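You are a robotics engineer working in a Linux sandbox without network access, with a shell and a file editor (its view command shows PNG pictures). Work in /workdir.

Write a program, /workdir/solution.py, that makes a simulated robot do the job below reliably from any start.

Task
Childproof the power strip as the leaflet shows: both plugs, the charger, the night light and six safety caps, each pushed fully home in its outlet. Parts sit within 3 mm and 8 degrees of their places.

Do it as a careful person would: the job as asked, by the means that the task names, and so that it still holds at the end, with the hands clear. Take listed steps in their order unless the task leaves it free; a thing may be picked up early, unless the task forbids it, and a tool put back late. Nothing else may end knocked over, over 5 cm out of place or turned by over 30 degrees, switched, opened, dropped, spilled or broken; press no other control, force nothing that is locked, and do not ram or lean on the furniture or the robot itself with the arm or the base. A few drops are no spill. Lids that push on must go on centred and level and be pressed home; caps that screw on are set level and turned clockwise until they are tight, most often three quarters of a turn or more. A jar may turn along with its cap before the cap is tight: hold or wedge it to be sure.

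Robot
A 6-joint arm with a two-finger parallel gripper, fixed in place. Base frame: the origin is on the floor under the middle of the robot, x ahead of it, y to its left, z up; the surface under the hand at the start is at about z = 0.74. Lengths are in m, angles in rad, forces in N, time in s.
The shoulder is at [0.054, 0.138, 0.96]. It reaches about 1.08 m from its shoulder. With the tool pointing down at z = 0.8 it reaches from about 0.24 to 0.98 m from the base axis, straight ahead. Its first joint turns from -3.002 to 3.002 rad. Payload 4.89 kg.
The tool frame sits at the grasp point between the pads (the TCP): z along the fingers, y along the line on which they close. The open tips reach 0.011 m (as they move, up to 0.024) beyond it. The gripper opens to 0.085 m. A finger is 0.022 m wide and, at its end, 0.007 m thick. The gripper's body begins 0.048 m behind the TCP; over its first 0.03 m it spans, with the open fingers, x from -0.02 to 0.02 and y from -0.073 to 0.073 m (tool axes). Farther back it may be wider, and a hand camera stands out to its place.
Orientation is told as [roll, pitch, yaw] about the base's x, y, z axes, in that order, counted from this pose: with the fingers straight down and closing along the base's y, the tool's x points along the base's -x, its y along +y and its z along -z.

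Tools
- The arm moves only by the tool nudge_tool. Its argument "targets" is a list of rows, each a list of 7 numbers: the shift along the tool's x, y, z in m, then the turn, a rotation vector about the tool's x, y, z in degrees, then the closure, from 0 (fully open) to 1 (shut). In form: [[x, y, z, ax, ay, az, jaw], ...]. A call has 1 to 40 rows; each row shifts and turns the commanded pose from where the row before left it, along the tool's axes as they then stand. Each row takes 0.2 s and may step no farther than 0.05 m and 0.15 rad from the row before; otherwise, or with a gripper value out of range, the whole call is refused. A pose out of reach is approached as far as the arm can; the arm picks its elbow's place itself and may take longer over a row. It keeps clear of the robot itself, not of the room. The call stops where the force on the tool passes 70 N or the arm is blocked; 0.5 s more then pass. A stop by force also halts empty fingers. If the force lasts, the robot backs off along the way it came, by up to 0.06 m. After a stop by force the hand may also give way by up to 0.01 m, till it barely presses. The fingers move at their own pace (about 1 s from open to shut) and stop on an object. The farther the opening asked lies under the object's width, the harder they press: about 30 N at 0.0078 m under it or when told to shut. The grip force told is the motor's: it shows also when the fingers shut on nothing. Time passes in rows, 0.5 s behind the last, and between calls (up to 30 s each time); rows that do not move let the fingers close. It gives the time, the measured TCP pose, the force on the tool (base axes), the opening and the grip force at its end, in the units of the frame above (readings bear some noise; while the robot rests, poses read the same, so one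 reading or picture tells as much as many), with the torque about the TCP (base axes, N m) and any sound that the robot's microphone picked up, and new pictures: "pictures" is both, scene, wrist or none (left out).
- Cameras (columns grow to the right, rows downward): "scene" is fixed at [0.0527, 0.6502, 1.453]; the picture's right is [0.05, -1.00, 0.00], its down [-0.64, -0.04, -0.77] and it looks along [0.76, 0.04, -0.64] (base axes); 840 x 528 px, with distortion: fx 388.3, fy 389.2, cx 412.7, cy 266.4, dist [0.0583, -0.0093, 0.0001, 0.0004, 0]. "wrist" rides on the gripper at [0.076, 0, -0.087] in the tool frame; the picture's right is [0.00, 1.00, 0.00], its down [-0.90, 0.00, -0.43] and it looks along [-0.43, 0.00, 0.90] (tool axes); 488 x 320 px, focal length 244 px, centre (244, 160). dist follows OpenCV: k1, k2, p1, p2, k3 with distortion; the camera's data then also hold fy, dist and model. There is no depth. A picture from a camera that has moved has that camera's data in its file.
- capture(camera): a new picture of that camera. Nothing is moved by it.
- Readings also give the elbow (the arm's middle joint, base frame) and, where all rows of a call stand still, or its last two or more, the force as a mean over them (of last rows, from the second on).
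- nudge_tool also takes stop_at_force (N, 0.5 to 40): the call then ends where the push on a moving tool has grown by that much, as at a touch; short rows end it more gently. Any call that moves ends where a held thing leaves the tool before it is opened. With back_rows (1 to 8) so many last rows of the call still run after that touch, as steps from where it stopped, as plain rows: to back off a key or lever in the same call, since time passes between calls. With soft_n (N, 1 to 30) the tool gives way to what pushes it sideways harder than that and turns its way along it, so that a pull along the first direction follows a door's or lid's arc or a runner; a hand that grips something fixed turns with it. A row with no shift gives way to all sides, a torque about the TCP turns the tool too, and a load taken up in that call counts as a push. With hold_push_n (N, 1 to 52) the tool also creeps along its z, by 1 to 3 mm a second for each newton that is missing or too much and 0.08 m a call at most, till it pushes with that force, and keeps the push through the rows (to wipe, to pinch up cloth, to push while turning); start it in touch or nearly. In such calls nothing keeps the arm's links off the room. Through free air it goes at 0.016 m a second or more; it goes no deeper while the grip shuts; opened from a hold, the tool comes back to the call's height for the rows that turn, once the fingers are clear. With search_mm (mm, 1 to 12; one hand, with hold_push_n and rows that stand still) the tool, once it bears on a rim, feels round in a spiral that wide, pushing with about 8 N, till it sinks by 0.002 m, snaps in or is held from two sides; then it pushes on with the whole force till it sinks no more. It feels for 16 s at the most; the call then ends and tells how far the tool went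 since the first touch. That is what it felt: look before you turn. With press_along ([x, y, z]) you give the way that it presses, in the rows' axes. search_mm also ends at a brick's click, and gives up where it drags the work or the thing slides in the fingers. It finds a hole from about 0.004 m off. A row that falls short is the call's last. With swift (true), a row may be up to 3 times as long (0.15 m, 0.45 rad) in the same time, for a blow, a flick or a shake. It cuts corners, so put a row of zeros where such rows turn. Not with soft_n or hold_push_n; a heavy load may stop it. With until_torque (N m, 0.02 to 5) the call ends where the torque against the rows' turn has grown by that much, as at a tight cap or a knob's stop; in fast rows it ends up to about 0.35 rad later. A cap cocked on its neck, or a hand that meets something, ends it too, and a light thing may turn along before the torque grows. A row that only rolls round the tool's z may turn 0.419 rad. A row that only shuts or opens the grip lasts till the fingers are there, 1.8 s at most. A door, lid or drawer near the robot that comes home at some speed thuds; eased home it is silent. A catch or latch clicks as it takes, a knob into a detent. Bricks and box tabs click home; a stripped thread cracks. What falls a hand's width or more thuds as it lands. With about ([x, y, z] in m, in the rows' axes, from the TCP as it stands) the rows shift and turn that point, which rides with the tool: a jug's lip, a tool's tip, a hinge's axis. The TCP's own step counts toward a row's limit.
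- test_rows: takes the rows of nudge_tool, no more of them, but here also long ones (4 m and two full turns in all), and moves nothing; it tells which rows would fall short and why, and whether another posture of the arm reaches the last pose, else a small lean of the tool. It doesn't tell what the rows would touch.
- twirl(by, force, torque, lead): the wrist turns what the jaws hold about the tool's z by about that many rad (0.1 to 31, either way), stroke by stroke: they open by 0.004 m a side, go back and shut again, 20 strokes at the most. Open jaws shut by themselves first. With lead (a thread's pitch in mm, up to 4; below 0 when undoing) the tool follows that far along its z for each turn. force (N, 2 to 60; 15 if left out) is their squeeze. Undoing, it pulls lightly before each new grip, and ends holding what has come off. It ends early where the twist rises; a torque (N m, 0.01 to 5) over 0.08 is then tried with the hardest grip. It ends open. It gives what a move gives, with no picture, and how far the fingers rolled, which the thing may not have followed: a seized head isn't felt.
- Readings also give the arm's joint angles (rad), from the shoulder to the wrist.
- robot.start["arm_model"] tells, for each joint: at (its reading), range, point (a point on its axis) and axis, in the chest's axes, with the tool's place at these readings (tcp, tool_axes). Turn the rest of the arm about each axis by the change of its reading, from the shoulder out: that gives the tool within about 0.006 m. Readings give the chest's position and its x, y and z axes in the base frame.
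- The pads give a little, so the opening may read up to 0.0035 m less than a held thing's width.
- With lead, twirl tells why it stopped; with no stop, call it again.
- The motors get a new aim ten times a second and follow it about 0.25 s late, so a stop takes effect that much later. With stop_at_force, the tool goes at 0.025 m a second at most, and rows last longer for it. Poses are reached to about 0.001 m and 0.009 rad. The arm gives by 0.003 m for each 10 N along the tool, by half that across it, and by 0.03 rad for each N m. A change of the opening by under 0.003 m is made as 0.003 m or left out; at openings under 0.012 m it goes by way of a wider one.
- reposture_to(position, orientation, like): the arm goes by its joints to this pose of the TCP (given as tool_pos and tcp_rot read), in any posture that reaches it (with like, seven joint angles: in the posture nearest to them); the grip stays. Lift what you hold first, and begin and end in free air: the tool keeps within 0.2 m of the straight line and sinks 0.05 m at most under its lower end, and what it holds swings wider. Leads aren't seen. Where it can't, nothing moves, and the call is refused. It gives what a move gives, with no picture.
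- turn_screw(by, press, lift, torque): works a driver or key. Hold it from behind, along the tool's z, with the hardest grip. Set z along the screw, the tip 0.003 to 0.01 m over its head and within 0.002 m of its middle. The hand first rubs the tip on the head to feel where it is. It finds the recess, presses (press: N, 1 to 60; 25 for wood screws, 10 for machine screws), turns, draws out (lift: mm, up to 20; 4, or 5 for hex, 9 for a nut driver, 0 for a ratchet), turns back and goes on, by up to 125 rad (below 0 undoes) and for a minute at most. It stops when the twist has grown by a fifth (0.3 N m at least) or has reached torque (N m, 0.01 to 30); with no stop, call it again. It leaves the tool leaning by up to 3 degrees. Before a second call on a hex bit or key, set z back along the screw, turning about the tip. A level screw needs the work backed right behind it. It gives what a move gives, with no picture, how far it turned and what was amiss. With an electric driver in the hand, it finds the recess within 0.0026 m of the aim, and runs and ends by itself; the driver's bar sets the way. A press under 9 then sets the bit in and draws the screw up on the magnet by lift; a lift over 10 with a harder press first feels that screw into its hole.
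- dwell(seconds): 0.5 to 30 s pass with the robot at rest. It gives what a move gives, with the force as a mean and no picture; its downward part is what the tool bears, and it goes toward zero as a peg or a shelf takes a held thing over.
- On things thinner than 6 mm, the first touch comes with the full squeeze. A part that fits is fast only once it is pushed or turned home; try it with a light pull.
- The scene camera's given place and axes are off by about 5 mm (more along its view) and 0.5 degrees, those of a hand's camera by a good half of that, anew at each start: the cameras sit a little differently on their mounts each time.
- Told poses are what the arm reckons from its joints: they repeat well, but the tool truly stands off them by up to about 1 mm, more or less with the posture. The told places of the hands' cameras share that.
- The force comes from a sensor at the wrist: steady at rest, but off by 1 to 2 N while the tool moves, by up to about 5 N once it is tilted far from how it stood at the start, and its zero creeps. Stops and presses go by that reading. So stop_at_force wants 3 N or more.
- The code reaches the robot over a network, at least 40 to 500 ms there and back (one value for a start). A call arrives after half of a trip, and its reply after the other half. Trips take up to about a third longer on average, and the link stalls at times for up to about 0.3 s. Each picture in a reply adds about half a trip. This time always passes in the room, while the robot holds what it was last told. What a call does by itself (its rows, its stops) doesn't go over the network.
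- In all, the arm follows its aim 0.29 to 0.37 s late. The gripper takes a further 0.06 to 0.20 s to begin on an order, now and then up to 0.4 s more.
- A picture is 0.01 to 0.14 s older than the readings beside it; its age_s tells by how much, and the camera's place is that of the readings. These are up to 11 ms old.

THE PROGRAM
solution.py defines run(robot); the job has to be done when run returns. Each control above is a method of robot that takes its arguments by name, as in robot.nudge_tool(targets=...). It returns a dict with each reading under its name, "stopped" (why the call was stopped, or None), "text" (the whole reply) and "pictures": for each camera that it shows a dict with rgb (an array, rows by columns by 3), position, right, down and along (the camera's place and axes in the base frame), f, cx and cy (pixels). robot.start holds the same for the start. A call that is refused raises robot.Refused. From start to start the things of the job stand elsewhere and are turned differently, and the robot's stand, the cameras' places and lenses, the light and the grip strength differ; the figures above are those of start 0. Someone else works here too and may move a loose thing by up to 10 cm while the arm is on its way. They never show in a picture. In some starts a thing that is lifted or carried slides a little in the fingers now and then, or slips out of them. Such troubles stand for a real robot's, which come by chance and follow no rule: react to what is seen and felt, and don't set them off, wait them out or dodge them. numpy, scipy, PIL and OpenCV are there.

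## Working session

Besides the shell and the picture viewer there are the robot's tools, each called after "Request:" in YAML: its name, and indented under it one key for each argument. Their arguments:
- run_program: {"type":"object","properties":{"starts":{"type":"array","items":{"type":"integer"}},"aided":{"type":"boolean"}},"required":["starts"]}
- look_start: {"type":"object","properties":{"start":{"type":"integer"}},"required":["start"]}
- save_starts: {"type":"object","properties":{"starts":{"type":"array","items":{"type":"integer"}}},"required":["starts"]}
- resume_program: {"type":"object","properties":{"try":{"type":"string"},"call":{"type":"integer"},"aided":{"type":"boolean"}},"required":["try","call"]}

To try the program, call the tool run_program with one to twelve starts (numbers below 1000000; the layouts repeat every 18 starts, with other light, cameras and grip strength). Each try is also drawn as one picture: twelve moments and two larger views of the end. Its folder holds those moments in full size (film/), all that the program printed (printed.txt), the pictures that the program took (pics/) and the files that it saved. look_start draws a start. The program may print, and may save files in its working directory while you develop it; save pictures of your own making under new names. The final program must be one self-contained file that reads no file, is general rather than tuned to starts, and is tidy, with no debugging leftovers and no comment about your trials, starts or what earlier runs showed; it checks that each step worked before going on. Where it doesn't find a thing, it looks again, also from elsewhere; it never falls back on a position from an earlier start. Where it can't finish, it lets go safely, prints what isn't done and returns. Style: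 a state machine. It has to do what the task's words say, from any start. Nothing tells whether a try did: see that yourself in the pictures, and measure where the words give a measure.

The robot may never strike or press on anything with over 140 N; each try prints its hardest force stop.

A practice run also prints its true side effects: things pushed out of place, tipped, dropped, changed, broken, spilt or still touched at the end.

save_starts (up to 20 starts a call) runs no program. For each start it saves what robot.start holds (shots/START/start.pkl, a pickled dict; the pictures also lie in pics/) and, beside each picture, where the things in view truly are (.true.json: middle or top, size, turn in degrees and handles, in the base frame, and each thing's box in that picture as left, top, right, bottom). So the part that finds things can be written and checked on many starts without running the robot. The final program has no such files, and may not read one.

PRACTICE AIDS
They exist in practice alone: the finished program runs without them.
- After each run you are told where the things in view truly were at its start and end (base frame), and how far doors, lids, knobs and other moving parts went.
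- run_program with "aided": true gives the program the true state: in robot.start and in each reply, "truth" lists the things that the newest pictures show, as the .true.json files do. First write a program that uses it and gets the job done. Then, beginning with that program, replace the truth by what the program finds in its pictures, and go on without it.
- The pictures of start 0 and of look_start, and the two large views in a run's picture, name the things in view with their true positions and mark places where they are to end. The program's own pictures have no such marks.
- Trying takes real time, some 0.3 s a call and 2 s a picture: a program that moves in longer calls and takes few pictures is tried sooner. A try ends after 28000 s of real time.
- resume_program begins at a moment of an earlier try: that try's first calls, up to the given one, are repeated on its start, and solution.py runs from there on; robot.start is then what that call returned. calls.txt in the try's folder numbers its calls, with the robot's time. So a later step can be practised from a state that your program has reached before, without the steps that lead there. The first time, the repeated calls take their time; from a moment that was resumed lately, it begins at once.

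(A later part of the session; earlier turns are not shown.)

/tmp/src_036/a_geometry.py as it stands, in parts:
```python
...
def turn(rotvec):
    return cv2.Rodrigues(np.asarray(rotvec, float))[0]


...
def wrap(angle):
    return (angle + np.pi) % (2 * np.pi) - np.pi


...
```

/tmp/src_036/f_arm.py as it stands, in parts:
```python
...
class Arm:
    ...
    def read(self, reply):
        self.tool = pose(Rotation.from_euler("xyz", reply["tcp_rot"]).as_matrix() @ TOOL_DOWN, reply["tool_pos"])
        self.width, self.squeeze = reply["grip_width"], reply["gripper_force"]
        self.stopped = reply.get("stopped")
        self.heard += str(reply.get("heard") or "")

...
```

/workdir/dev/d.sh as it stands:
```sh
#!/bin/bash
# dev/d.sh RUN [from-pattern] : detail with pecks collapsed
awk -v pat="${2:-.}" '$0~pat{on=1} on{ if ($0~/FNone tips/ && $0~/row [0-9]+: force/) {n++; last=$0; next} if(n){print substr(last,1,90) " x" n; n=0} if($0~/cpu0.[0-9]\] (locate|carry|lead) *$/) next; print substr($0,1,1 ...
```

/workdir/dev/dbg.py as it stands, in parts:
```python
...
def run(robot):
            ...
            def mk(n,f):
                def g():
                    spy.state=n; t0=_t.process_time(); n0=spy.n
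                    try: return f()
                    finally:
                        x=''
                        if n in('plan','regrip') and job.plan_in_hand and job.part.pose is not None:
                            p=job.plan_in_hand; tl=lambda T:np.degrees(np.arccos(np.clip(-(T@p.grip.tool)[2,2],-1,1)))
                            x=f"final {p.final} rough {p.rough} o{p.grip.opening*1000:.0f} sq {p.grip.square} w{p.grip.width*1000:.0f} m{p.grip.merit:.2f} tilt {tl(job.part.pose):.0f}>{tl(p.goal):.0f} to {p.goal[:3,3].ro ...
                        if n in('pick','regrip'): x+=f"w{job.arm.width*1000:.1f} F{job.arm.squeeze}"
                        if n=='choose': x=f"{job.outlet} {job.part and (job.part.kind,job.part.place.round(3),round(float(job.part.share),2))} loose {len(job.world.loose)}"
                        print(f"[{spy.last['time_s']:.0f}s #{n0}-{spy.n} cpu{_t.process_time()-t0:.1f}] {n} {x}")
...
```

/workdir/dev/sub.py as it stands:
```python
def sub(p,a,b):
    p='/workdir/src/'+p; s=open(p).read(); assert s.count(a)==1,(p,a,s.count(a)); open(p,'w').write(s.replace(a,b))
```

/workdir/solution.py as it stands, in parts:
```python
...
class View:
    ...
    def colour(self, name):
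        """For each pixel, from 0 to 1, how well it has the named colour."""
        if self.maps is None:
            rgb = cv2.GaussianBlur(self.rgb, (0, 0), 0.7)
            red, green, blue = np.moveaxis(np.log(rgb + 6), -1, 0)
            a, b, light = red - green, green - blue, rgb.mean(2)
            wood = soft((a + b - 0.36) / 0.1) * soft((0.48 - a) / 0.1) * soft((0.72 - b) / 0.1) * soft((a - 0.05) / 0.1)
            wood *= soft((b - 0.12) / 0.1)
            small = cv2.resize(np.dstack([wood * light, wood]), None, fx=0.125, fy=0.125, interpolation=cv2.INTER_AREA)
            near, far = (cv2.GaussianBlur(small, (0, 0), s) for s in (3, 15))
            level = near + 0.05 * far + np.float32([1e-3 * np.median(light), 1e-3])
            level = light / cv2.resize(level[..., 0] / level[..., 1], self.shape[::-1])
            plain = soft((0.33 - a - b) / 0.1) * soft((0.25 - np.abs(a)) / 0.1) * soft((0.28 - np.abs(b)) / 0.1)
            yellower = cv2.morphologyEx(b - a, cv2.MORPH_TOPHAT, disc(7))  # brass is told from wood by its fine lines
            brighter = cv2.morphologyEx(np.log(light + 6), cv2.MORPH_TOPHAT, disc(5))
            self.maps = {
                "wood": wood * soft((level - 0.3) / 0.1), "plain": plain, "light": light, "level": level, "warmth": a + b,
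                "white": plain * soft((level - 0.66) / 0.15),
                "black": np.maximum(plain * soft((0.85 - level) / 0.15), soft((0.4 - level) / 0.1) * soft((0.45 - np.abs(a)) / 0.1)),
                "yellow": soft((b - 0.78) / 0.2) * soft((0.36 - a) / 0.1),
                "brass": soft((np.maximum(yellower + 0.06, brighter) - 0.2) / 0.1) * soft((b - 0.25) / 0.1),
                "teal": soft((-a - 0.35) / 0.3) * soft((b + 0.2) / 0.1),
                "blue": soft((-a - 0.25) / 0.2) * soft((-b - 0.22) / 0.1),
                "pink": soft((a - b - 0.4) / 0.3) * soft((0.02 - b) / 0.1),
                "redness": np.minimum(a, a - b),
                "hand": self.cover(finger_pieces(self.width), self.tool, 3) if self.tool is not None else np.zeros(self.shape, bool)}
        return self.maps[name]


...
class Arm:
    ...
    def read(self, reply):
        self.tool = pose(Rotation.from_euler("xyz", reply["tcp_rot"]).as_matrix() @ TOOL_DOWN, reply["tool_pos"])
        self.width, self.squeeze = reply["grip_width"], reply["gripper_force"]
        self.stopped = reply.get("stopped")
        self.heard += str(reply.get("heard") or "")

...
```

```bash
cd /workdir; grep -n " snap " runs/038_start235/detail.txt | cut -c1-150; dev/d.sh 038_start235 "WRONG" | cut -c1-170 | grep -v "mean force\|F15\|F24\|F33" | head -50; echo; dev/d.sh 038_start236 "choose .'back', 1" | cut -c1-200 | head -14; grep -h -B4 "fingers met" runs/036_start200/detail.txt | cut -c1-200
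```

```text
16:     #44 F22 tips [ -0.4   0.1 -14.2] f[-5.3, -2.9, 22.0] w12.2 snap 
34:     #74 F22 tips [  0.1  -0.5 -14.3] f[-6.8, -0.4, 22.1] w12.2 snap 
52:     #103 F22 tips [ -0.1  -0.1 -14.5] f[-5.1, -2.1, 21.8] w12.2 snap 
81:press: the charger wasn't heard to snap in
98:     #186 F22 tips [  0.1  -0.4 -13.8] f[-1.6, 1.3, 12.9] w28.2 snap 
WRONG by 270
[224s #115-122 cpu1.7] locate 
[224s #122-122 cpu0.3] plan final True rough False o48 sq True w34 m0.96 tilt 45>45 to [0.571 0.464 0.772]
     #125 refine pick share 0.92 tips moved 1.5 turn 0.5
[236s #122-128 cpu0.1] pick w35.5 F44.5
     #131 F9 tips [ 1.   1.1 -8.6] f[-1.4, 1.9, 8.2] w35.2  
     #132 F22 tips [ 1.4  1.2 -8.9] f[-2.9, 0.9, 21.0] w35.2  
     #133 F2 tips [ 0.6  0.2 -8.5] f[-0.6, 1.1, 3.1] w35.2  
[270s #129-135 cpu0.0] insert 
     #139 FNone fing [0.2 0.6 0.1] f[-0.2, -0.2, 0.4] w0.0  stopped in row 7: force; 
     #143 F5 fing [0.3 0.6 0. ] f[-1.1, -0.5, 3.9] w0.0  
[286s #135-144 cpu0.2] press 
press: the charger wasn't heard to snap in
[286s #144-144 cpu0.0] recover 
[302s #144-153 cpu1.0] look_round 
[302s #153-153 cpu0.0] choose ('front', 1) ('charger', array([0.575, 0.472, 0.788]), 0.98) loose 7
[315s #153-161 cpu1.4] locate 
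[315s #161-161 cpu3.1] plan final False rough True o84 sq False w8 m0.50 tilt 0>0 to [0.497 0.423 0.754]
[331s #161-167 cpu0.0] pick w44.2 F43.9
     #169 FNone tips [-31.7 -65.9 -16.7] f[0.4, 0.6, -0.2] w44.2  stopped in row 11: force x1
     #170 F1.5 tips [-31.7 -65.9 -16.7] f[0.0, 0.5, 2.2] w44.2  
[340s #167-172 cpu0.0] put_down 
   #176 recognise charger n2 share 0.67 at [0.5   0.386 0.757] tilt 90.0 err [ 0.5  0.4 -0.1] yaw 88.6 truetilt 90
[345s #172-176 cpu1.0] locate 
[345s #176-176 cpu0.2] plan final True rough False o42 sq True w28 m1.01 tilt 40>50 to [0.571 0.464 0.772]
[356s #176-181 cpu0.0] pick w28.2 F43.8
     #185 F9 tips [ 0.2 -0.2 -9.2] f[1.4, 0.9, 3.1] w28.2  stopped in row 3: it sank and bears again, or is held from two sides; e i
     #186 F22 tips [  0.1  -0.4 -13.8] f[-1.6, 1.3, 12.9] w28.2 snap 
     #187 F2 tips [  0.2  -0.4 -14. ] f[1.1, 0.9, 2.3] w28.2  
[375s #182-189 cpu0.0] insert 
     #194 FNone fing [0.1 0.4 0.3] f[-0.1, 0.2, 0.4] w0.0  stopped in row 7: force; 
     #198 F5 fing [-0.6  0.3  0.1] f[-1.1, -0.5, 5.0] w0.0  
[391s #189-199 cpu0.1] press 
[391s #199-199 cpu0.0] choose None None loose 6
[391s #199-199 cpu0.0] inspect 
     #203 FNone fing [0.1 0.1 0.4] f[-0.2, 0.4, 0.2] w0.0  stopped in row 7: force; 
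     #207 F5 fing [-0.3  1.   0.4] f[0.5, 1.3, 5.7] w0.0  
[404s #199-208 cpu0.2] press 
[404s #208-208 cpu0.0] choose None None loose 6
[404s #208-208 cpu0.0] inspect 
     #213 FNone fing [-0.  -0.4  0.4] f[-0.1, 0.1, -0.2] w0.0  stopped in row 7: force; 
     #217 F5 fing [-0.3  0.7  0.4] f[0.6, 0.9, 5.6] w0.0  
[419s #208-218 cpu0.1] press 
[419s #218-218 cpu0.0] choose None None loose 6
[419s #218-218 cpu0.0] inspect 
     #223 FNone fing [-0.2  0.3  0.4] f[0.2, 0.6, 0.4] w0.0  stopped in row 7: force; 
     #227 F5 fing [-0.4  1.6  0.2] f[1.1, 1.7, 3.7] w0.0  
[435s #218-228 cpu0.1] press 
[435s #228-228 cpu0.0] choose None None loose 6
[442s #228-233 cpu0.3] inspect 

[58s #27-27 cpu0.0] choose ('back', 1) ('cap', array([0.578, 0.567, 0.759]), 0.84) loose 10
   #32 recognise cap n2 share 0.85 at [0.578 0.569 0.752] tilt 54.7 err [-1.   0.1  0.8] yaw 0.1 truetilt 52
[67s #27-32 cpu1.0] locate 
[67s #32-32 cpu0.2] plan final True rough False o36 sq True w22 m0.24 tilt 10>45 to [0.717 0.541 0.771]
     #35 refine pick share 0.85 tips moved 1.4 turn 0.5
     #36 FNone fing [-89.2 -76.  -14. ] f[-0.6, -0.1, -0.3] w36.4  stopped in row 5: force; 
[79s #32-36 cpu0.1] pick w36.4 F0.0
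pick: the fingers met something on the way to the cap
[79s #36-36 cpu0.0] recover 
[102s #36-46 cpu1.1] look_round 
[102s #46-46 cpu0.0] choose ('back', 1) ('cap', array([0.561, 0.442, 0.757]), 0.93) loose 10
   #50 recognise cap n2 share 0.92 at [0.561 0.442 0.757] tilt 0.0 err [-1.4  1.1  1.1] yaw 0.6 truetilt 0
[110s #46-50 cpu1.1] locate 
[110s #50-50 cpu0.3] plan final True rough False o26 sq True w12 m0.65 tilt 0>0 to [0.717 0.541 0.771]
[62s #33-33 cpu0.2] plan final True rough False o36 sq True w22 m0.24 tilt 10>45 to [0.717 0.54  0.772]
     #36 refine pick share 0.77 tips moved 1.0 turn 0.3
     #37 FNone fing [-89.2 -75.1 -13.9] f[-0.7, -0.1, 2.4] w36.0  stopped in row 5: force; 
[73s #33-37 cpu0.1] pick w36.0 F0.0
pick: the fingers met something on the way to the cap
```

```bash
cd /workdir; ./mk.sh; cat src/a_geometry.py src/b_kin.py; python3 - <<'E'
import ast,re,collections
s=open('/workdir/solution.py').read(); t=ast.parse(s)
names=collections.Counter(n.id for n in ast.walk(t) if isinstance(n,ast.Name) and isinstance(n.ctx,ast.Load))
attrs=collections.Counter(n.attr for n in ast.walk(t) if isinstance(n,ast.Attribute) and isinstance(n.ctx,ast.Load))
for n in t.body:
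    if isinstance(n,(ast.FunctionDef,ast.ClassDef)) and not names[n.name]: print('unused',n.name)
    if isinstance(n,ast.Assign):
        for x in ast.walk(n):
            if isinstance(x,ast.Name) and isinstance(x.ctx,ast.Store) and not names[x.id]: print('unused',x.id)
    if isinstance(n,(ast.Import,ast.ImportFrom)):
        for a in n.names:
            if not names[a.asname or a.name]: print('unused import',a.name)
    if isinstance(n,ast.ClassDef):
        for m in n.body:
            if isinstance(m,ast.FunctionDef) and not attrs[m.name] and not m.name.startswith('__') and m.name.upper() not in s: print('unused method',n.name,m.name)
for n in ast.walk(t):
    if isinstance(n,ast.Attribute) and isinstance(n.ctx,ast.Store) and not attrs[n.attr]: print('unused attr',n.attr,n.lineno)
    if isinstance(n,ast.FunctionDef):
        st={x.id for x in ast.walk(n) if isinstance(x,ast.Name) and isinstance(x.ctx,ast.Store)}|{a.arg for a in n.args.args}
        ld={x.id for x in ast.walk(n) if isinstance(x,ast.Name) and isinstance(x.ctx,ast.Load)}
        for v in st-ld-{'_','self'}: print('unused local',n.name,v)
L=[len(l) for l in s.split('\n')]; print([(k,sum(x>k for x in L)) for k in (100,110,120,130,140)], max(L))
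for k in re.findall(r'"(\w+)": ',s[s.index('self.maps = {'):s.index('return self.maps')]): print(k,s.count(f'"{k}"'),end='; ')
E
```

```text
1960 solution.py
"""Childproof a power strip as its leaflet shows.

The program is a state machine (class Job).  It finds the strip, calibrates the hand camera on the outlets
and then takes the parts in the leaflet's order: look, plan a grip, pick, turn upright, insert, press home,
check.  Lengths are in metres; a pose is a 4 x 4 matrix in the base frame.
"""
import contextlib
import enum
import functools
import itertools
from dataclasses import dataclass, field, replace

import cv2
import numpy as np
from scipy.optimize import least_squares
from scipy.spatial.transform import Rotation

MM = 0.001
DEG = np.pi / 180
X, Y, Z = np.eye(3)
TOOL_DOWN = np.diag([-1.0, 1.0, -1.0])


# ---------------------------------------------------------------------------------------------- geometry

def unit(v):
    return v / np.maximum(np.linalg.norm(v, axis=-1, keepdims=True), 1e-12)


def turn(rotvec):
    return cv2.Rodrigues(np.asarray(rotvec, float))[0]


def rotvec(R):
    return Rotation.from_matrix(R[..., :3, :3]).as_rotvec()


def pose(R=np.eye(3), p=(0, 0, 0)):
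    T = np.eye(4)
    T[:3, :3], T[:3, 3] = R, p
    return T


def inverse(T):
    return pose(T[:3, :3].T, -T[:3, :3].T @ T[:3, 3])


def apply(T, points):
    return np.asarray(points) @ T[:3, :3].T + T[:3, 3]


def shifted(T, by):
    return pose(T[:3, :3], T[:3, 3] + by)


def turned(T, vector, about=None):
    """T turned by a rotation vector in base axes about a point (its own origin by default)."""
    about = T[:3, 3] if about is None else np.asarray(about)
    R = turn(vector)
    return pose(R @ T[:3, :3], about + R @ (T[:3, 3] - about))


def apart(A, B):
    """Distance and angle between two poses."""
    cosine = (np.sum(A[:3, :3] * B[:3, :3]) - 1) / 2
    return np.linalg.norm(A[:3, 3] - B[:3, 3]), np.arccos(np.clip(cosine, -1, 1))


def between(A, B, step=0.04, angle=0.13):
    """Poses along the straight way from A (left out) to B."""
    d, a = apart(A, B)
    n = max(1, int(np.ceil(max(d / step, a / angle))))
    w = rotvec(B[:3, :3] @ A[:3, :3].T)
    return [pose(turn(w * s) @ A[:3, :3], A[:3, 3] + s * (B[:3, 3] - A[:3, 3])) for s in np.arange(1, n + 1) / n]


def heading(angle):
    return np.array([np.cos(angle), np.sin(angle), 0.0])


def bearing(v):
    return np.arctan2(v[1], v[0])


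def wrap(angle):
    return (angle + np.pi) % (2 * np.pi) - np.pi


def tool_axes(yaw, pitch=0.0, roll=0.0):
    return turn(Z * yaw) @ turn(Y * pitch) @ turn(X * roll) @ TOOL_DOWN


# -------------------------------------------------------------------------------------------- kinematics

class Kinematics:
    """Closed form for the six-joint arm with its elbow up, from the robot's own arm model."""

    def __init__(self, start):
        model = start["arm_model"]
        joints = [0, 1, 3, 4, 5, 6]
        self.low, self.high = np.array(model["range"])[joints].T
        base, shoulder, elbow, wrist, bend, flange = np.array(model["point"])[joints]
        side = np.array(model["axis"][1])
        self.origin = np.array(start["chest position"]) + base
        self.upper = np.linalg.norm(np.cross(elbow - shoulder, side))
        self.fore = np.linalg.norm(np.cross(wrist - elbow, side))
        self.offset = (bend - base) @ side
        self.link = abs((flange - bend) @ np.array(model["axis"][5]))
        self.hand = (np.array(model["tcp"]) - bend) @ np.array(model["axis"][6])

    def frames(self, q):
        """For joint angles (n x 6): the arm plane's normal, elbow, wrist, the link's direction and the tool poses."""
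        q = np.atleast_2d(q)
        c, s = np.cos(q[..., None]), np.sin(q[..., None])
        out, side = c[:, 0] * X + s[:, 0] * Y, c[:, 0] * Y - s[:, 0] * X
        a = (q[:, 1] + q[:, 2])[:, None]
        b = a - q[:, 3:4]
        elbow = self.origin + self.upper * (s[:, 1] * out + c[:, 1] * Z)
        wrist = elbow + self.fore * (np.sin(a) * out + np.cos(a) * Z)
        link = np.cos(b) * out - np.sin(b) * Z
        z = c[:, 4] * side - s[:, 4] * (np.cos(b) * Z + np.sin(b) * out)
        x = -c[:, 5] * link - s[:, 5] * np.cross(z, link)
        T = np.tile(np.eye(4), (len(q), 1, 1))
        T[:, :3, 0], T[:, :3, 1], T[:, :3, 2] = x, np.cross(z, x), z
        T[:, :3, 3] = wrist + self.offset * side + self.link * link + self.hand * z
        return side, elbow, wrist, link, T

    def solve(self, T):
        """Joint angles for tool poses (n x 4 x 4), and the room left to the limits (below 0: out of reach)."""
        T = np.asarray(T).reshape(-1, 4, 4)
        x, z = T[:, :3, 0], T[:, :3, 2]
        w = T[:, :3, 3] - self.hand * z - self.origin
        radius = np.maximum(np.hypot(w[:, 0], w[:, 1]), self.offset + 1e-6)
        q0 = np.arctan2(w[:, 1], w[:, 0]) - np.arcsin(self.offset / radius)
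        out = np.cos(q0)[:, None] * X + np.sin(q0)[:, None] * Y
        side = np.cross(Z, out)
        q4 = np.arccos(np.clip(np.sum(z * side, 1), -1, 1))
        b = np.arctan2(-np.sum(z * out, 1), -z[:, 2])
        link = np.cos(b)[:, None] * out - np.sin(b)[:, None] * Z
        q5 = np.arctan2(-np.sum(x * np.cross(z, link), 1), -np.sum(x * link, 1))
        wrist = w - self.link * link
        r, h = np.sum(wrist * out, 1), wrist[:, 2]
        span = np.hypot(r, h)
        q2 = np.arccos(np.clip((span ** 2 - self.upper ** 2 - self.fore ** 2) / (2 * self.upper * self.fore), -1, 1))
        q1 = np.arctan2(r, h) - np.arctan2(self.fore * np.sin(q2), self.upper + self.fore * np.cos(q2))
        q = np.stack([q0, q1, q2, q1 + q2 - b, q4, q5], 1)
        room = np.minimum(q - self.low, self.high - q).min(1) - 0.03
        room = np.minimum(room, np.minimum(q4 - 0.35, 2.53 - q4))  # bent farther, the hand would meet the arm
        room = np.minimum(room, 5 * np.minimum(self.upper + self.fore - 0.006 - span, span - 0.25))
        return q, room
unused wrap
unused run
unused local cost axes
unused attr squeeze 730
[(100, 253), (110, 153), (120, 63), (130, 19), (140, 2)] 143
wood 2; plain 3; light 3; level 2; warmth 2; white 13; black 9; yellow 3; brass 6; teal 3; blue 2; pink 3; redness 2; hand 5; 
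```

```bash
cd /workdir; python3 - <<'E'
exec(open('/workdir/dev/sub.py').read())
sub('a_geometry.py','''def wrap(angle):
    return (angle + np.pi) % (2 * np.pi) - np.pi


''','')
sub('a_geometry.py','''def turn(rotvec):
    return cv2.Rodrigues(np.asarray(rotvec, float))[0]''','''def turn(vector):
    return cv2.Rodrigues(np.asarray(vector, float))[0]''')
sub('f_arm.py','''        self.width, self.squeeze = reply["grip_width"], reply["gripper_force"]
        self.stopped = reply.get("stopped")
''','''        self.width, self.stopped = reply["grip_width"], reply.get("stopped")
''')
E
sed -i "s/F{job.arm.squeeze}/F{spy.last['gripper_force']}/" dev/dbg.py; echo 'wrap=lambda a:(a+np.pi)%(2*np.pi)-np.pi' >> dev/lib.py; ./mk.sh; cp solution.py /tmp/before_wrap.py; cd src; awk 'length>120{print FILENAME":"FNR":"$0}' *.py
```

```text
1955 solution.py
c_shapes.py:40:    return [Piece((0, 0, 14), (26, 18, 28), 3, colour), Piece((0, 0, 32.5), (8, 8, 15), 3.5, colour, sharp=False)] + blades("brass")
c_shapes.py:44:    "cap": [Piece((0, 0, 1.3), (34, 30, 2.6), 1, "white"), Piece((0, 0, 7.5), (22, 12, 13), 2, "white")] + blades("white"),
c_shapes.py:46:    "night light": [Piece((0, 0, 30), (38, 36, 32), 9, "yellow"), Piece((0, 0, 7), (40, 36, 14), 4, "white")] + blades("brass"),
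d_view.py:16:    return cv2.remap(image, pixels[..., 0], pixels[..., 1], cv2.INTER_LINEAR, borderMode=border, borderValue=outside or 0)
d_view.py:112:                "wood": wood * soft((level - 0.3) / 0.1), "plain": plain, "light": light, "level": level, "warmth": a + b,
d_view.py:114:                "black": np.maximum(plain * soft((0.85 - level) / 0.15), soft((0.4 - level) / 0.1) * soft((0.45 - np.abs(a)) / 0.1)),
d_view.py:121:                "hand": self.cover(finger_pieces(self.width), self.tool, 3) if self.tool is not None else np.zeros(self.shape, bool)}
d_view.py:127:    u, v = np.meshgrid(np.arange(u_range[0], u_range[1] + step / 2, step), np.arange(v_range[0], v_range[1] + step / 2, step))
d_view.py:151:HOLES = [Piece((-6.35, 0, 0), (2.6, 7.7, 2)), Piece((6.35, 0, 0), (2.6, 7.7, 2)), Piece((0, -11.9, 0), (4.7, 4.7, 4.7), 2.35)]
e_fit.py:120:        self.gain = [sample(np.float32(~view.blind(c)) * (2 * view.colour(c) - (0.6 if c == "brass" else 1)), pixels, 0.0)
e_fit.py:125:        """Pixels of the right colour under the silhouette less those of a wrong one, as a share of a part's usual area."""
e_fit.py:150:        guesses += [(scores[i], ring[i]) for i in np.flatnonzero((scores >= np.roll(scores, 1)) & (scores >= np.roll(scores, -1)))]
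e_fit.py:176:    """A held plug's pose and its fit.  Its outline hardly tells how it has turned between the pads; its blades' length does."""
e_fit.py:183:        T = turned(T, T[:3, 0] * np.clip((normal @ (view.eye - tip)) / (normal @ np.cross(T[:3, 0], tip - pads)), -0.3, 0.3), pads)
e_fit.py:185:    T, share = refine([view], pieces, T, T, np.vstack([stiffness(T[:3, :3], free, [0.3, 0.01, 0.01]), on_sight]), (9, 6, 4, 2, 2))
g_space.py:42:            arm = np.stack([bend + self.kinematics.link * link, bend + 0.05 * link, bend - 0.02 * link, (bend + wrist) / 2,
g_space.py:45:            gaps = [self.distance(p, r) for p, r in groups] + [(p[..., 2] - r).min(1) - self.floor for p, r in groups[1:]]
h_world.py:11:MARKS = {  # how a kind of part shows from above: its colour, the height of that, and the least share of it round its middle
h_world.py:64:        solids = [(piece, self.strip) for piece in [STRIP_BODY] + STRIP_TABS] + self.fittings() + self.things + self.walls
h_world.py:65:        return Space(self.kinematics, self.floor, solids + [s for part in self.loose if part is not without for s in part.solids()])
h_world.py:81:        """The mean of the pictures' values at the grid's points, and how far each is seen by the least number of them."""
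h_world.py:94:        wood = [view.colour("wood") * soft((view.colour("level") - 0.55) / 0.1) * ~view.colour("hand") for view in views]
h_world.py:96:        _, labels, stats, _ = cv2.connectedComponentsWithStats(cv2.morphologyEx(bare.astype(np.uint8), cv2.MORPH_CLOSE, disc(2)))
h_world.py:119:        """Note how far the bare table reaches round each cell; the loose parts won't stay, so their places count as bare."""
h_world.py:144:                best = (score, pose(turn(Z * yaw) @ self.frame[:3, :3], self.grid()[0, 0] + CELL * self.frame[:3, :3] @ [x, y, 0]))
h_world.py:152:        return np.any([view.cover([Piece((0, -2.6, 0), (width, depth, 0.5))], self.seat(outlet), grow) for outlet in OUTLETS], 0)
h_world.py:155:        """Mark the pixels where other things may have the parts' colours; on the strip, judge white and black by its grey."""
h_world.py:193:        hits, known = self.mosaic(views, [view.colour(colour) * image for view, image in zip(views, telling)], hidden, grid, least)
h_world.py:214:            unseen = [part for part in self.loose if part.kind == kind and sample(known, self.cells([[part.place]])) < 0.9]
h_world.py:218:                old = next((part for part in self.loose if part.kind == kind and np.linalg.norm((new.place - part.place)[:2]) < 0.022), new)
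h_world.py:224:        for part in sorted(found, key=lambda part: (part.kind != "night light", part is not trusted, 0.05 * part.setbacks - part.share)):
h_world.py:225:            if part.kind in vacancies and all(np.linalg.norm(part.place - other.place) > (0.037 if other.kind == "night light" else 0.02)
i_grips.py:49:        reach = abs(piece.centre[axis]) + piece.half[axis] - piece.radius + np.sqrt(np.clip(piece.radius ** 2 - outside ** 2, 0, 1))
i_grips.py:61:        merit = np.minimum(area[good] / 300, 1) + area[good] / 5000 - 40 * np.abs(moment[good] / area[good]) - 4 * np.abs(depth)
i_grips.py:67:    """The best grips that keep the fingers off these floors: each the downward direction in the part's frame and a depth."""
i_grips.py:117:    """The tool's poses in the part's frame as the part turns between the pads, until it has this angle to the fingers."""
i_grips.py:151:            cost[openings == opening] = self.strain([T @ g.tool for g, o in zip(grips, openings) if o == opening], opening, leave)
i_grips.py:164:        grips = [grip for rise in (0.0, 0.011) for grip in grips_of(self.kind, [floor_under(self.kind, T), (-Z, -rise)])]
i_grips.py:175:                 Plan(grip, seat, True, upright)) for (cost, grip, seat), pick in zip(finals, picks) if np.isfinite(pick)]
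i_grips.py:180:        Gives the cost, the tool's poses along that stroke, the grip that it leaves and the seat; None if there is no room.
i_grips.py:192:            options.append((self.strain(stroke[::4], grip.opening, "up").mean() + 0.3 * (1 - along + first) - last, stroke))
i_grips.py:198:        """Grips in which a plug that lay as at T can be righted in the camera's sight: cost, grip and seat, the best first."""
i_grips.py:200:        options = [(self.righting(grip), grip) for grip in grips if grip.tool[2, 0] < -0.55 and abs(grip.tool[0, 1]) > 0.9]
i_grips.py:201:        return sorted([(way[0] + lean_of(grip.tool) - grip.merit, grip, way[3]) for way, grip in options if way], key=lambda option: option[0])
i_grips.py:211:        return points[np.argsort(np.linalg.norm(points - self.part.place, axis=1) + 3 * np.clip(radius - 0.85, 0, 1))][:144]
i_grips.py:214:        """The cost of laying a plug at these places: its cord shouldn't be bent, lie across a thing or be drawn against one."""
i_grips.py:217:        cord, trail = (points[:, None] + np.linspace(0, 0.7, 15)[:, None] * (end - points)[:, None] for end in (self.device, slack))
i_grips.py:224:        """For each of these first grips, the best of these places (24 headings at each spot) to take a final grip at."""
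i_grips.py:254:        rests = [rest @ pose(turn(Z * a)) for rest, rise in rests_of(self.kind) if rise > 0.0005 or self.kind == "cap" and rest[2, 2] > 0.99
i_grips.py:278:        for yaw, pitch, rise in itertools.product(np.arange(24) * 15 * DEG, np.arange(-3, 4) * 15 * DEG, (3, 8, 12, 16, 20, 26)):
i_grips.py:282:            grips += [Grip(inverse(T) @ tool, 0.0075, min(span + spare, Arm.OPEN), merit + 30 * spare, False) for spare in (0.008, 0.028)]
i_grips.py:283:        shut = np.min([self.space.clearance([T @ grip.tool for grip in grips], width)[1] for width in (0.0, 0.02, 0.04)], 0)
k_job.py:10:State = enum.Enum("State", "FIND_STRIP SURVEY CALIBRATE CHOOSE SEARCH LOCATE PLAN PICK PUT_DOWN LEAD RIGHT CARRY INSERT PRESS "
k_job.py:37:                state = State.DONE if state is State.PARK else State.PARK if self.setbacks[None] > MOST_SETBACKS else State.RECOVER
k_job.py:66:        if min(space.clearance(arm.aim, width)[1][0] for width in (opening, arm.opening)) < 0.012 or arm.aim[2, 3] < self.world.floor + 0.05:
k_job.py:95:            alike = [np.clip(55 * DEG - np.arccos(np.clip(sight @ unit(target - view.eye), -1, 1)), 0, 2) for view in earlier]
k_job.py:222:        self.part = min(parts, key=lambda part: 0.3 * part.setbacks + 2 * max(0.8 - part.share, 0) - 1.5 * world.on_strip(part)
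k_job.py:268:        across = np.linalg.norm(np.cross(apply(T, SHAPES[part.kind][0].centre) - part.place, unit(part.place - view.eye)))
k_job.py:312:        """Take a plug to this place along and across the strip, if the arm gets there; it leans back as far as its reach demands."""
k_job.py:352:            if lean_of(plan.grip.tool) < LEAN + 9 * DEG and np.isfinite(planner.strains([plan.grip], plan.goal, "up")[0]):
k_job.py:364:        cord = view.colour(SHAPES[self.kind][0].colour) * ~view.cover(SHAPES[self.kind], self.arm.tool @ self.arm.hold, 5)
k_job.py:467:            self.disturbed |= {outlet for outlet in world.home if np.linalg.norm(world.seat(outlet)[:3, 3] - place) < 0.07}
k_job.py:481:        """Feel for the parts that may have been knocked, then look at every outlet and feel for those that don't show there."""
```

```bash
cd /workdir; ls; cat mk.sh; cd src; wc -l *.py; awk 'length>120{print FILENAME":"FNR":"$0}' *.py
```

```text
__pycache__
dev
mk.sh
pics
runs
shots
solution.py
src
start0
#!/bin/bash
cd /workdir; cat src/[a-y]_*.py "$@" > solution.py; python3 -m py_compile solution.py && wc -l solution.py
    86 a_geometry.py
    60 b_kin.py
   121 c_shapes.py
   248 d_view.py
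   186 e_fit.py
    86 f_arm.py
   118 g_space.py
   229 h_world.py
   315 i_grips.py
   506 k_job.py
  1955 total
c_shapes.py:40:    return [Piece((0, 0, 14), (26, 18, 28), 3, colour), Piece((0, 0, 32.5), (8, 8, 15), 3.5, colour, sharp=False)] + blades("brass")
c_shapes.py:44:    "cap": [Piece((0, 0, 1.3), (34, 30, 2.6), 1, "white"), Piece((0, 0, 7.5), (22, 12, 13), 2, "white")] + blades("white"),
c_shapes.py:46:    "night light": [Piece((0, 0, 30), (38, 36, 32), 9, "yellow"), Piece((0, 0, 7), (40, 36, 14), 4, "white")] + blades("brass"),
d_view.py:16:    return cv2.remap(image, pixels[..., 0], pixels[..., 1], cv2.INTER_LINEAR, borderMode=border, borderValue=outside or 0)
d_view.py:112:                "wood": wood * soft((level - 0.3) / 0.1), "plain": plain, "light": light, "level": level, "warmth": a + b,
d_view.py:114:                "black": np.maximum(plain * soft((0.85 - level) / 0.15), soft((0.4 - level) / 0.1) * soft((0.45 - np.abs(a)) / 0.1)),
d_view.py:121:                "hand": self.cover(finger_pieces(self.width), self.tool, 3) if self.tool is not None else np.zeros(self.shape, bool)}
d_view.py:127:    u, v = np.meshgrid(np.arange(u_range[0], u_range[1] + step / 2, step), np.arange(v_range[0], v_range[1] + step / 2, step))
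d_view.py:151:HOLES = [Piece((-6.35, 0, 0), (2.6, 7.7, 2)), Piece((6.35, 0, 0), (2.6, 7.7, 2)), Piece((0, -11.9, 0), (4.7, 4.7, 4.7), 2.35)]
e_fit.py:120:        self.gain = [sample(np.float32(~view.blind(c)) * (2 * view.colour(c) - (0.6 if c == "brass" else 1)), pixels, 0.0)
e_fit.py:125:        """Pixels of the right colour under the silhouette less those of a wrong one, as a share of a part's usual area."""
e_fit.py:150:        guesses += [(scores[i], ring[i]) for i in np.flatnonzero((scores >= np.roll(scores, 1)) & (scores >= np.roll(scores, -1)))]
e_fit.py:176:    """A held plug's pose and its fit.  Its outline hardly tells how it has turned between the pads; its blades' length does."""
e_fit.py:183:        T = turned(T, T[:3, 0] * np.clip((normal @ (view.eye - tip)) / (normal @ np.cross(T[:3, 0], tip - pads)), -0.3, 0.3), pads)
e_fit.py:185:    T, share = refine([view], pieces, T, T, np.vstack([stiffness(T[:3, :3], free, [0.3, 0.01, 0.01]), on_sight]), (9, 6, 4, 2, 2))
g_space.py:42:            arm = np.stack([bend + self.kinematics.link * link, bend + 0.05 * link, bend - 0.02 * link, (bend + wrist) / 2,
g_space.py:45:            gaps = [self.distance(p, r) for p, r in groups] + [(p[..., 2] - r).min(1) - self.floor for p, r in groups[1:]]
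h_world.py:11:MARKS = {  # how a kind of part shows from above: its colour, the height of that, and the least share of it round its middle
h_world.py:64:        solids = [(piece, self.strip) for piece in [STRIP_BODY] + STRIP_TABS] + self.fittings() + self.things + self.walls
h_world.py:65:        return Space(self.kinematics, self.floor, solids + [s for part in self.loose if part is not without for s in part.solids()])
h_world.py:81:        """The mean of the pictures' values at the grid's points, and how far each is seen by the least number of them."""
h_world.py:94:        wood = [view.colour("wood") * soft((view.colour("level") - 0.55) / 0.1) * ~view.colour("hand") for view in views]
h_world.py:96:        _, labels, stats, _ = cv2.connectedComponentsWithStats(cv2.morphologyEx(bare.astype(np.uint8), cv2.MORPH_CLOSE, disc(2)))
h_world.py:119:        """Note how far the bare table reaches round each cell; the loose parts won't stay, so their places count as bare."""
h_world.py:144:                best = (score, pose(turn(Z * yaw) @ self.frame[:3, :3], self.grid()[0, 0] + CELL * self.frame[:3, :3] @ [x, y, 0]))
h_world.py:152:        return np.any([view.cover([Piece((0, -2.6, 0), (width, depth, 0.5))], self.seat(outlet), grow) for outlet in OUTLETS], 0)
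h_world.py:155:        """Mark the pixels where other things may have the parts' colours; on the strip, judge white and black by its grey."""
h_world.py:193:        hits, known = self.mosaic(views, [view.colour(colour) * image for view, image in zip(views, telling)], hidden, grid, least)
h_world.py:214:            unseen = [part for part in self.loose if part.kind == kind and sample(known, self.cells([[part.place]])) < 0.9]
h_world.py:218:                old = next((part for part in self.loose if part.kind == kind and np.linalg.norm((new.place - part.place)[:2]) < 0.022), new)
h_world.py:224:        for part in sorted(found, key=lambda part: (part.kind != "night light", part is not trusted, 0.05 * part.setbacks - part.share)):
h_world.py:225:            if part.kind in vacancies and all(np.linalg.norm(part.place - other.place) > (0.037 if other.kind == "night light" else 0.02)
i_grips.py:49:        reach = abs(piece.centre[axis]) + piece.half[axis] - piece.radius + np.sqrt(np.clip(piece.radius ** 2 - outside ** 2, 0, 1))
i_grips.py:61:        merit = np.minimum(area[good] / 300, 1) + area[good] / 5000 - 40 * np.abs(moment[good] / area[good]) - 4 * np.abs(depth)
i_grips.py:67:    """The best grips that keep the fingers off these floors: each the downward direction in the part's frame and a depth."""
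i_grips.py:117:    """The tool's poses in the part's frame as the part turns between the pads, until it has this angle to the fingers."""
i_grips.py:151:            cost[openings == opening] = self.strain([T @ g.tool for g, o in zip(grips, openings) if o == opening], opening, leave)
i_grips.py:164:        grips = [grip for rise in (0.0, 0.011) for grip in grips_of(self.kind, [floor_under(self.kind, T), (-Z, -rise)])]
i_grips.py:175:                 Plan(grip, seat, True, upright)) for (cost, grip, seat), pick in zip(finals, picks) if np.isfinite(pick)]
i_grips.py:180:        Gives the cost, the tool's poses along that stroke, the grip that it leaves and the seat; None if there is no room.
i_grips.py:192:            options.append((self.strain(stroke[::4], grip.opening, "up").mean() + 0.3 * (1 - along + first) - last, stroke))
i_grips.py:198:        """Grips in which a plug that lay as at T can be righted in the camera's sight: cost, grip and seat, the best first."""
i_grips.py:200:        options = [(self.righting(grip), grip) for grip in grips if grip.tool[2, 0] < -0.55 and abs(grip.tool[0, 1]) > 0.9]
i_grips.py:201:        return sorted([(way[0] + lean_of(grip.tool) - grip.merit, grip, way[3]) for way, grip in options if way], key=lambda option: option[0])
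i_grips.py:211:        return points[np.argsort(np.linalg.norm(points - self.part.place, axis=1) + 3 * np.clip(radius - 0.85, 0, 1))][:144]
i_grips.py:214:        """The cost of laying a plug at these places: its cord shouldn't be bent, lie across a thing or be drawn against one."""
i_grips.py:217:        cord, trail = (points[:, None] + np.linspace(0, 0.7, 15)[:, None] * (end - points)[:, None] for end in (self.device, slack))
i_grips.py:224:        """For each of these first grips, the best of these places (24 headings at each spot) to take a final grip at."""
i_grips.py:254:        rests = [rest @ pose(turn(Z * a)) for rest, rise in rests_of(self.kind) if rise > 0.0005 or self.kind == "cap" and rest[2, 2] > 0.99
i_grips.py:278:        for yaw, pitch, rise in itertools.product(np.arange(24) * 15 * DEG, np.arange(-3, 4) * 15 * DEG, (3, 8, 12, 16, 20, 26)):
i_grips.py:282:            grips += [Grip(inverse(T) @ tool, 0.0075, min(span + spare, Arm.OPEN), merit + 30 * spare, False) for spare in (0.008, 0.028)]
i_grips.py:283:        shut = np.min([self.space.clearance([T @ grip.tool for grip in grips], width)[1] for width in (0.0, 0.02, 0.04)], 0)
k_job.py:10:State = enum.Enum("State", "FIND_STRIP SURVEY CALIBRATE CHOOSE SEARCH LOCATE PLAN PICK PUT_DOWN LEAD RIGHT CARRY INSERT PRESS "
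k_job.py:37:                state = State.DONE if state is State.PARK else State.PARK if self.setbacks[None] > MOST_SETBACKS else State.RECOVER
k_job.py:66:        if min(space.clearance(arm.aim, width)[1][0] for width in (opening, arm.opening)) < 0.012 or arm.aim[2, 3] < self.world.floor + 0.05:
k_job.py:95:            alike = [np.clip(55 * DEG - np.arccos(np.clip(sight @ unit(target - view.eye), -1, 1)), 0, 2) for view in earlier]
k_job.py:222:        self.part = min(parts, key=lambda part: 0.3 * part.setbacks + 2 * max(0.8 - part.share, 0) - 1.5 * world.on_strip(part)
k_job.py:268:        across = np.linalg.norm(np.cross(apply(T, SHAPES[part.kind][0].centre) - part.place, unit(part.place - view.eye)))
k_job.py:312:        """Take a plug to this place along and across the strip, if the arm gets there; it leans back as far as its reach demands."""
k_job.py:352:            if lean_of(plan.grip.tool) < LEAN + 9 * DEG and np.isfinite(planner.strains([plan.grip], plan.goal, "up")[0]):
k_job.py:364:        cord = view.colour(SHAPES[self.kind][0].colour) * ~view.cover(SHAPES[self.kind], self.arm.tool @ self.arm.hold, 5)
k_job.py:467:            self.disturbed |= {outlet for outlet in world.home if np.linalg.norm(world.seat(outlet)[:3, 3] - place) < 0.07}
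k_job.py:481:        """Feel for the parts that may have been knocked, then look at every outlet and feel for those that don't show there."""
```

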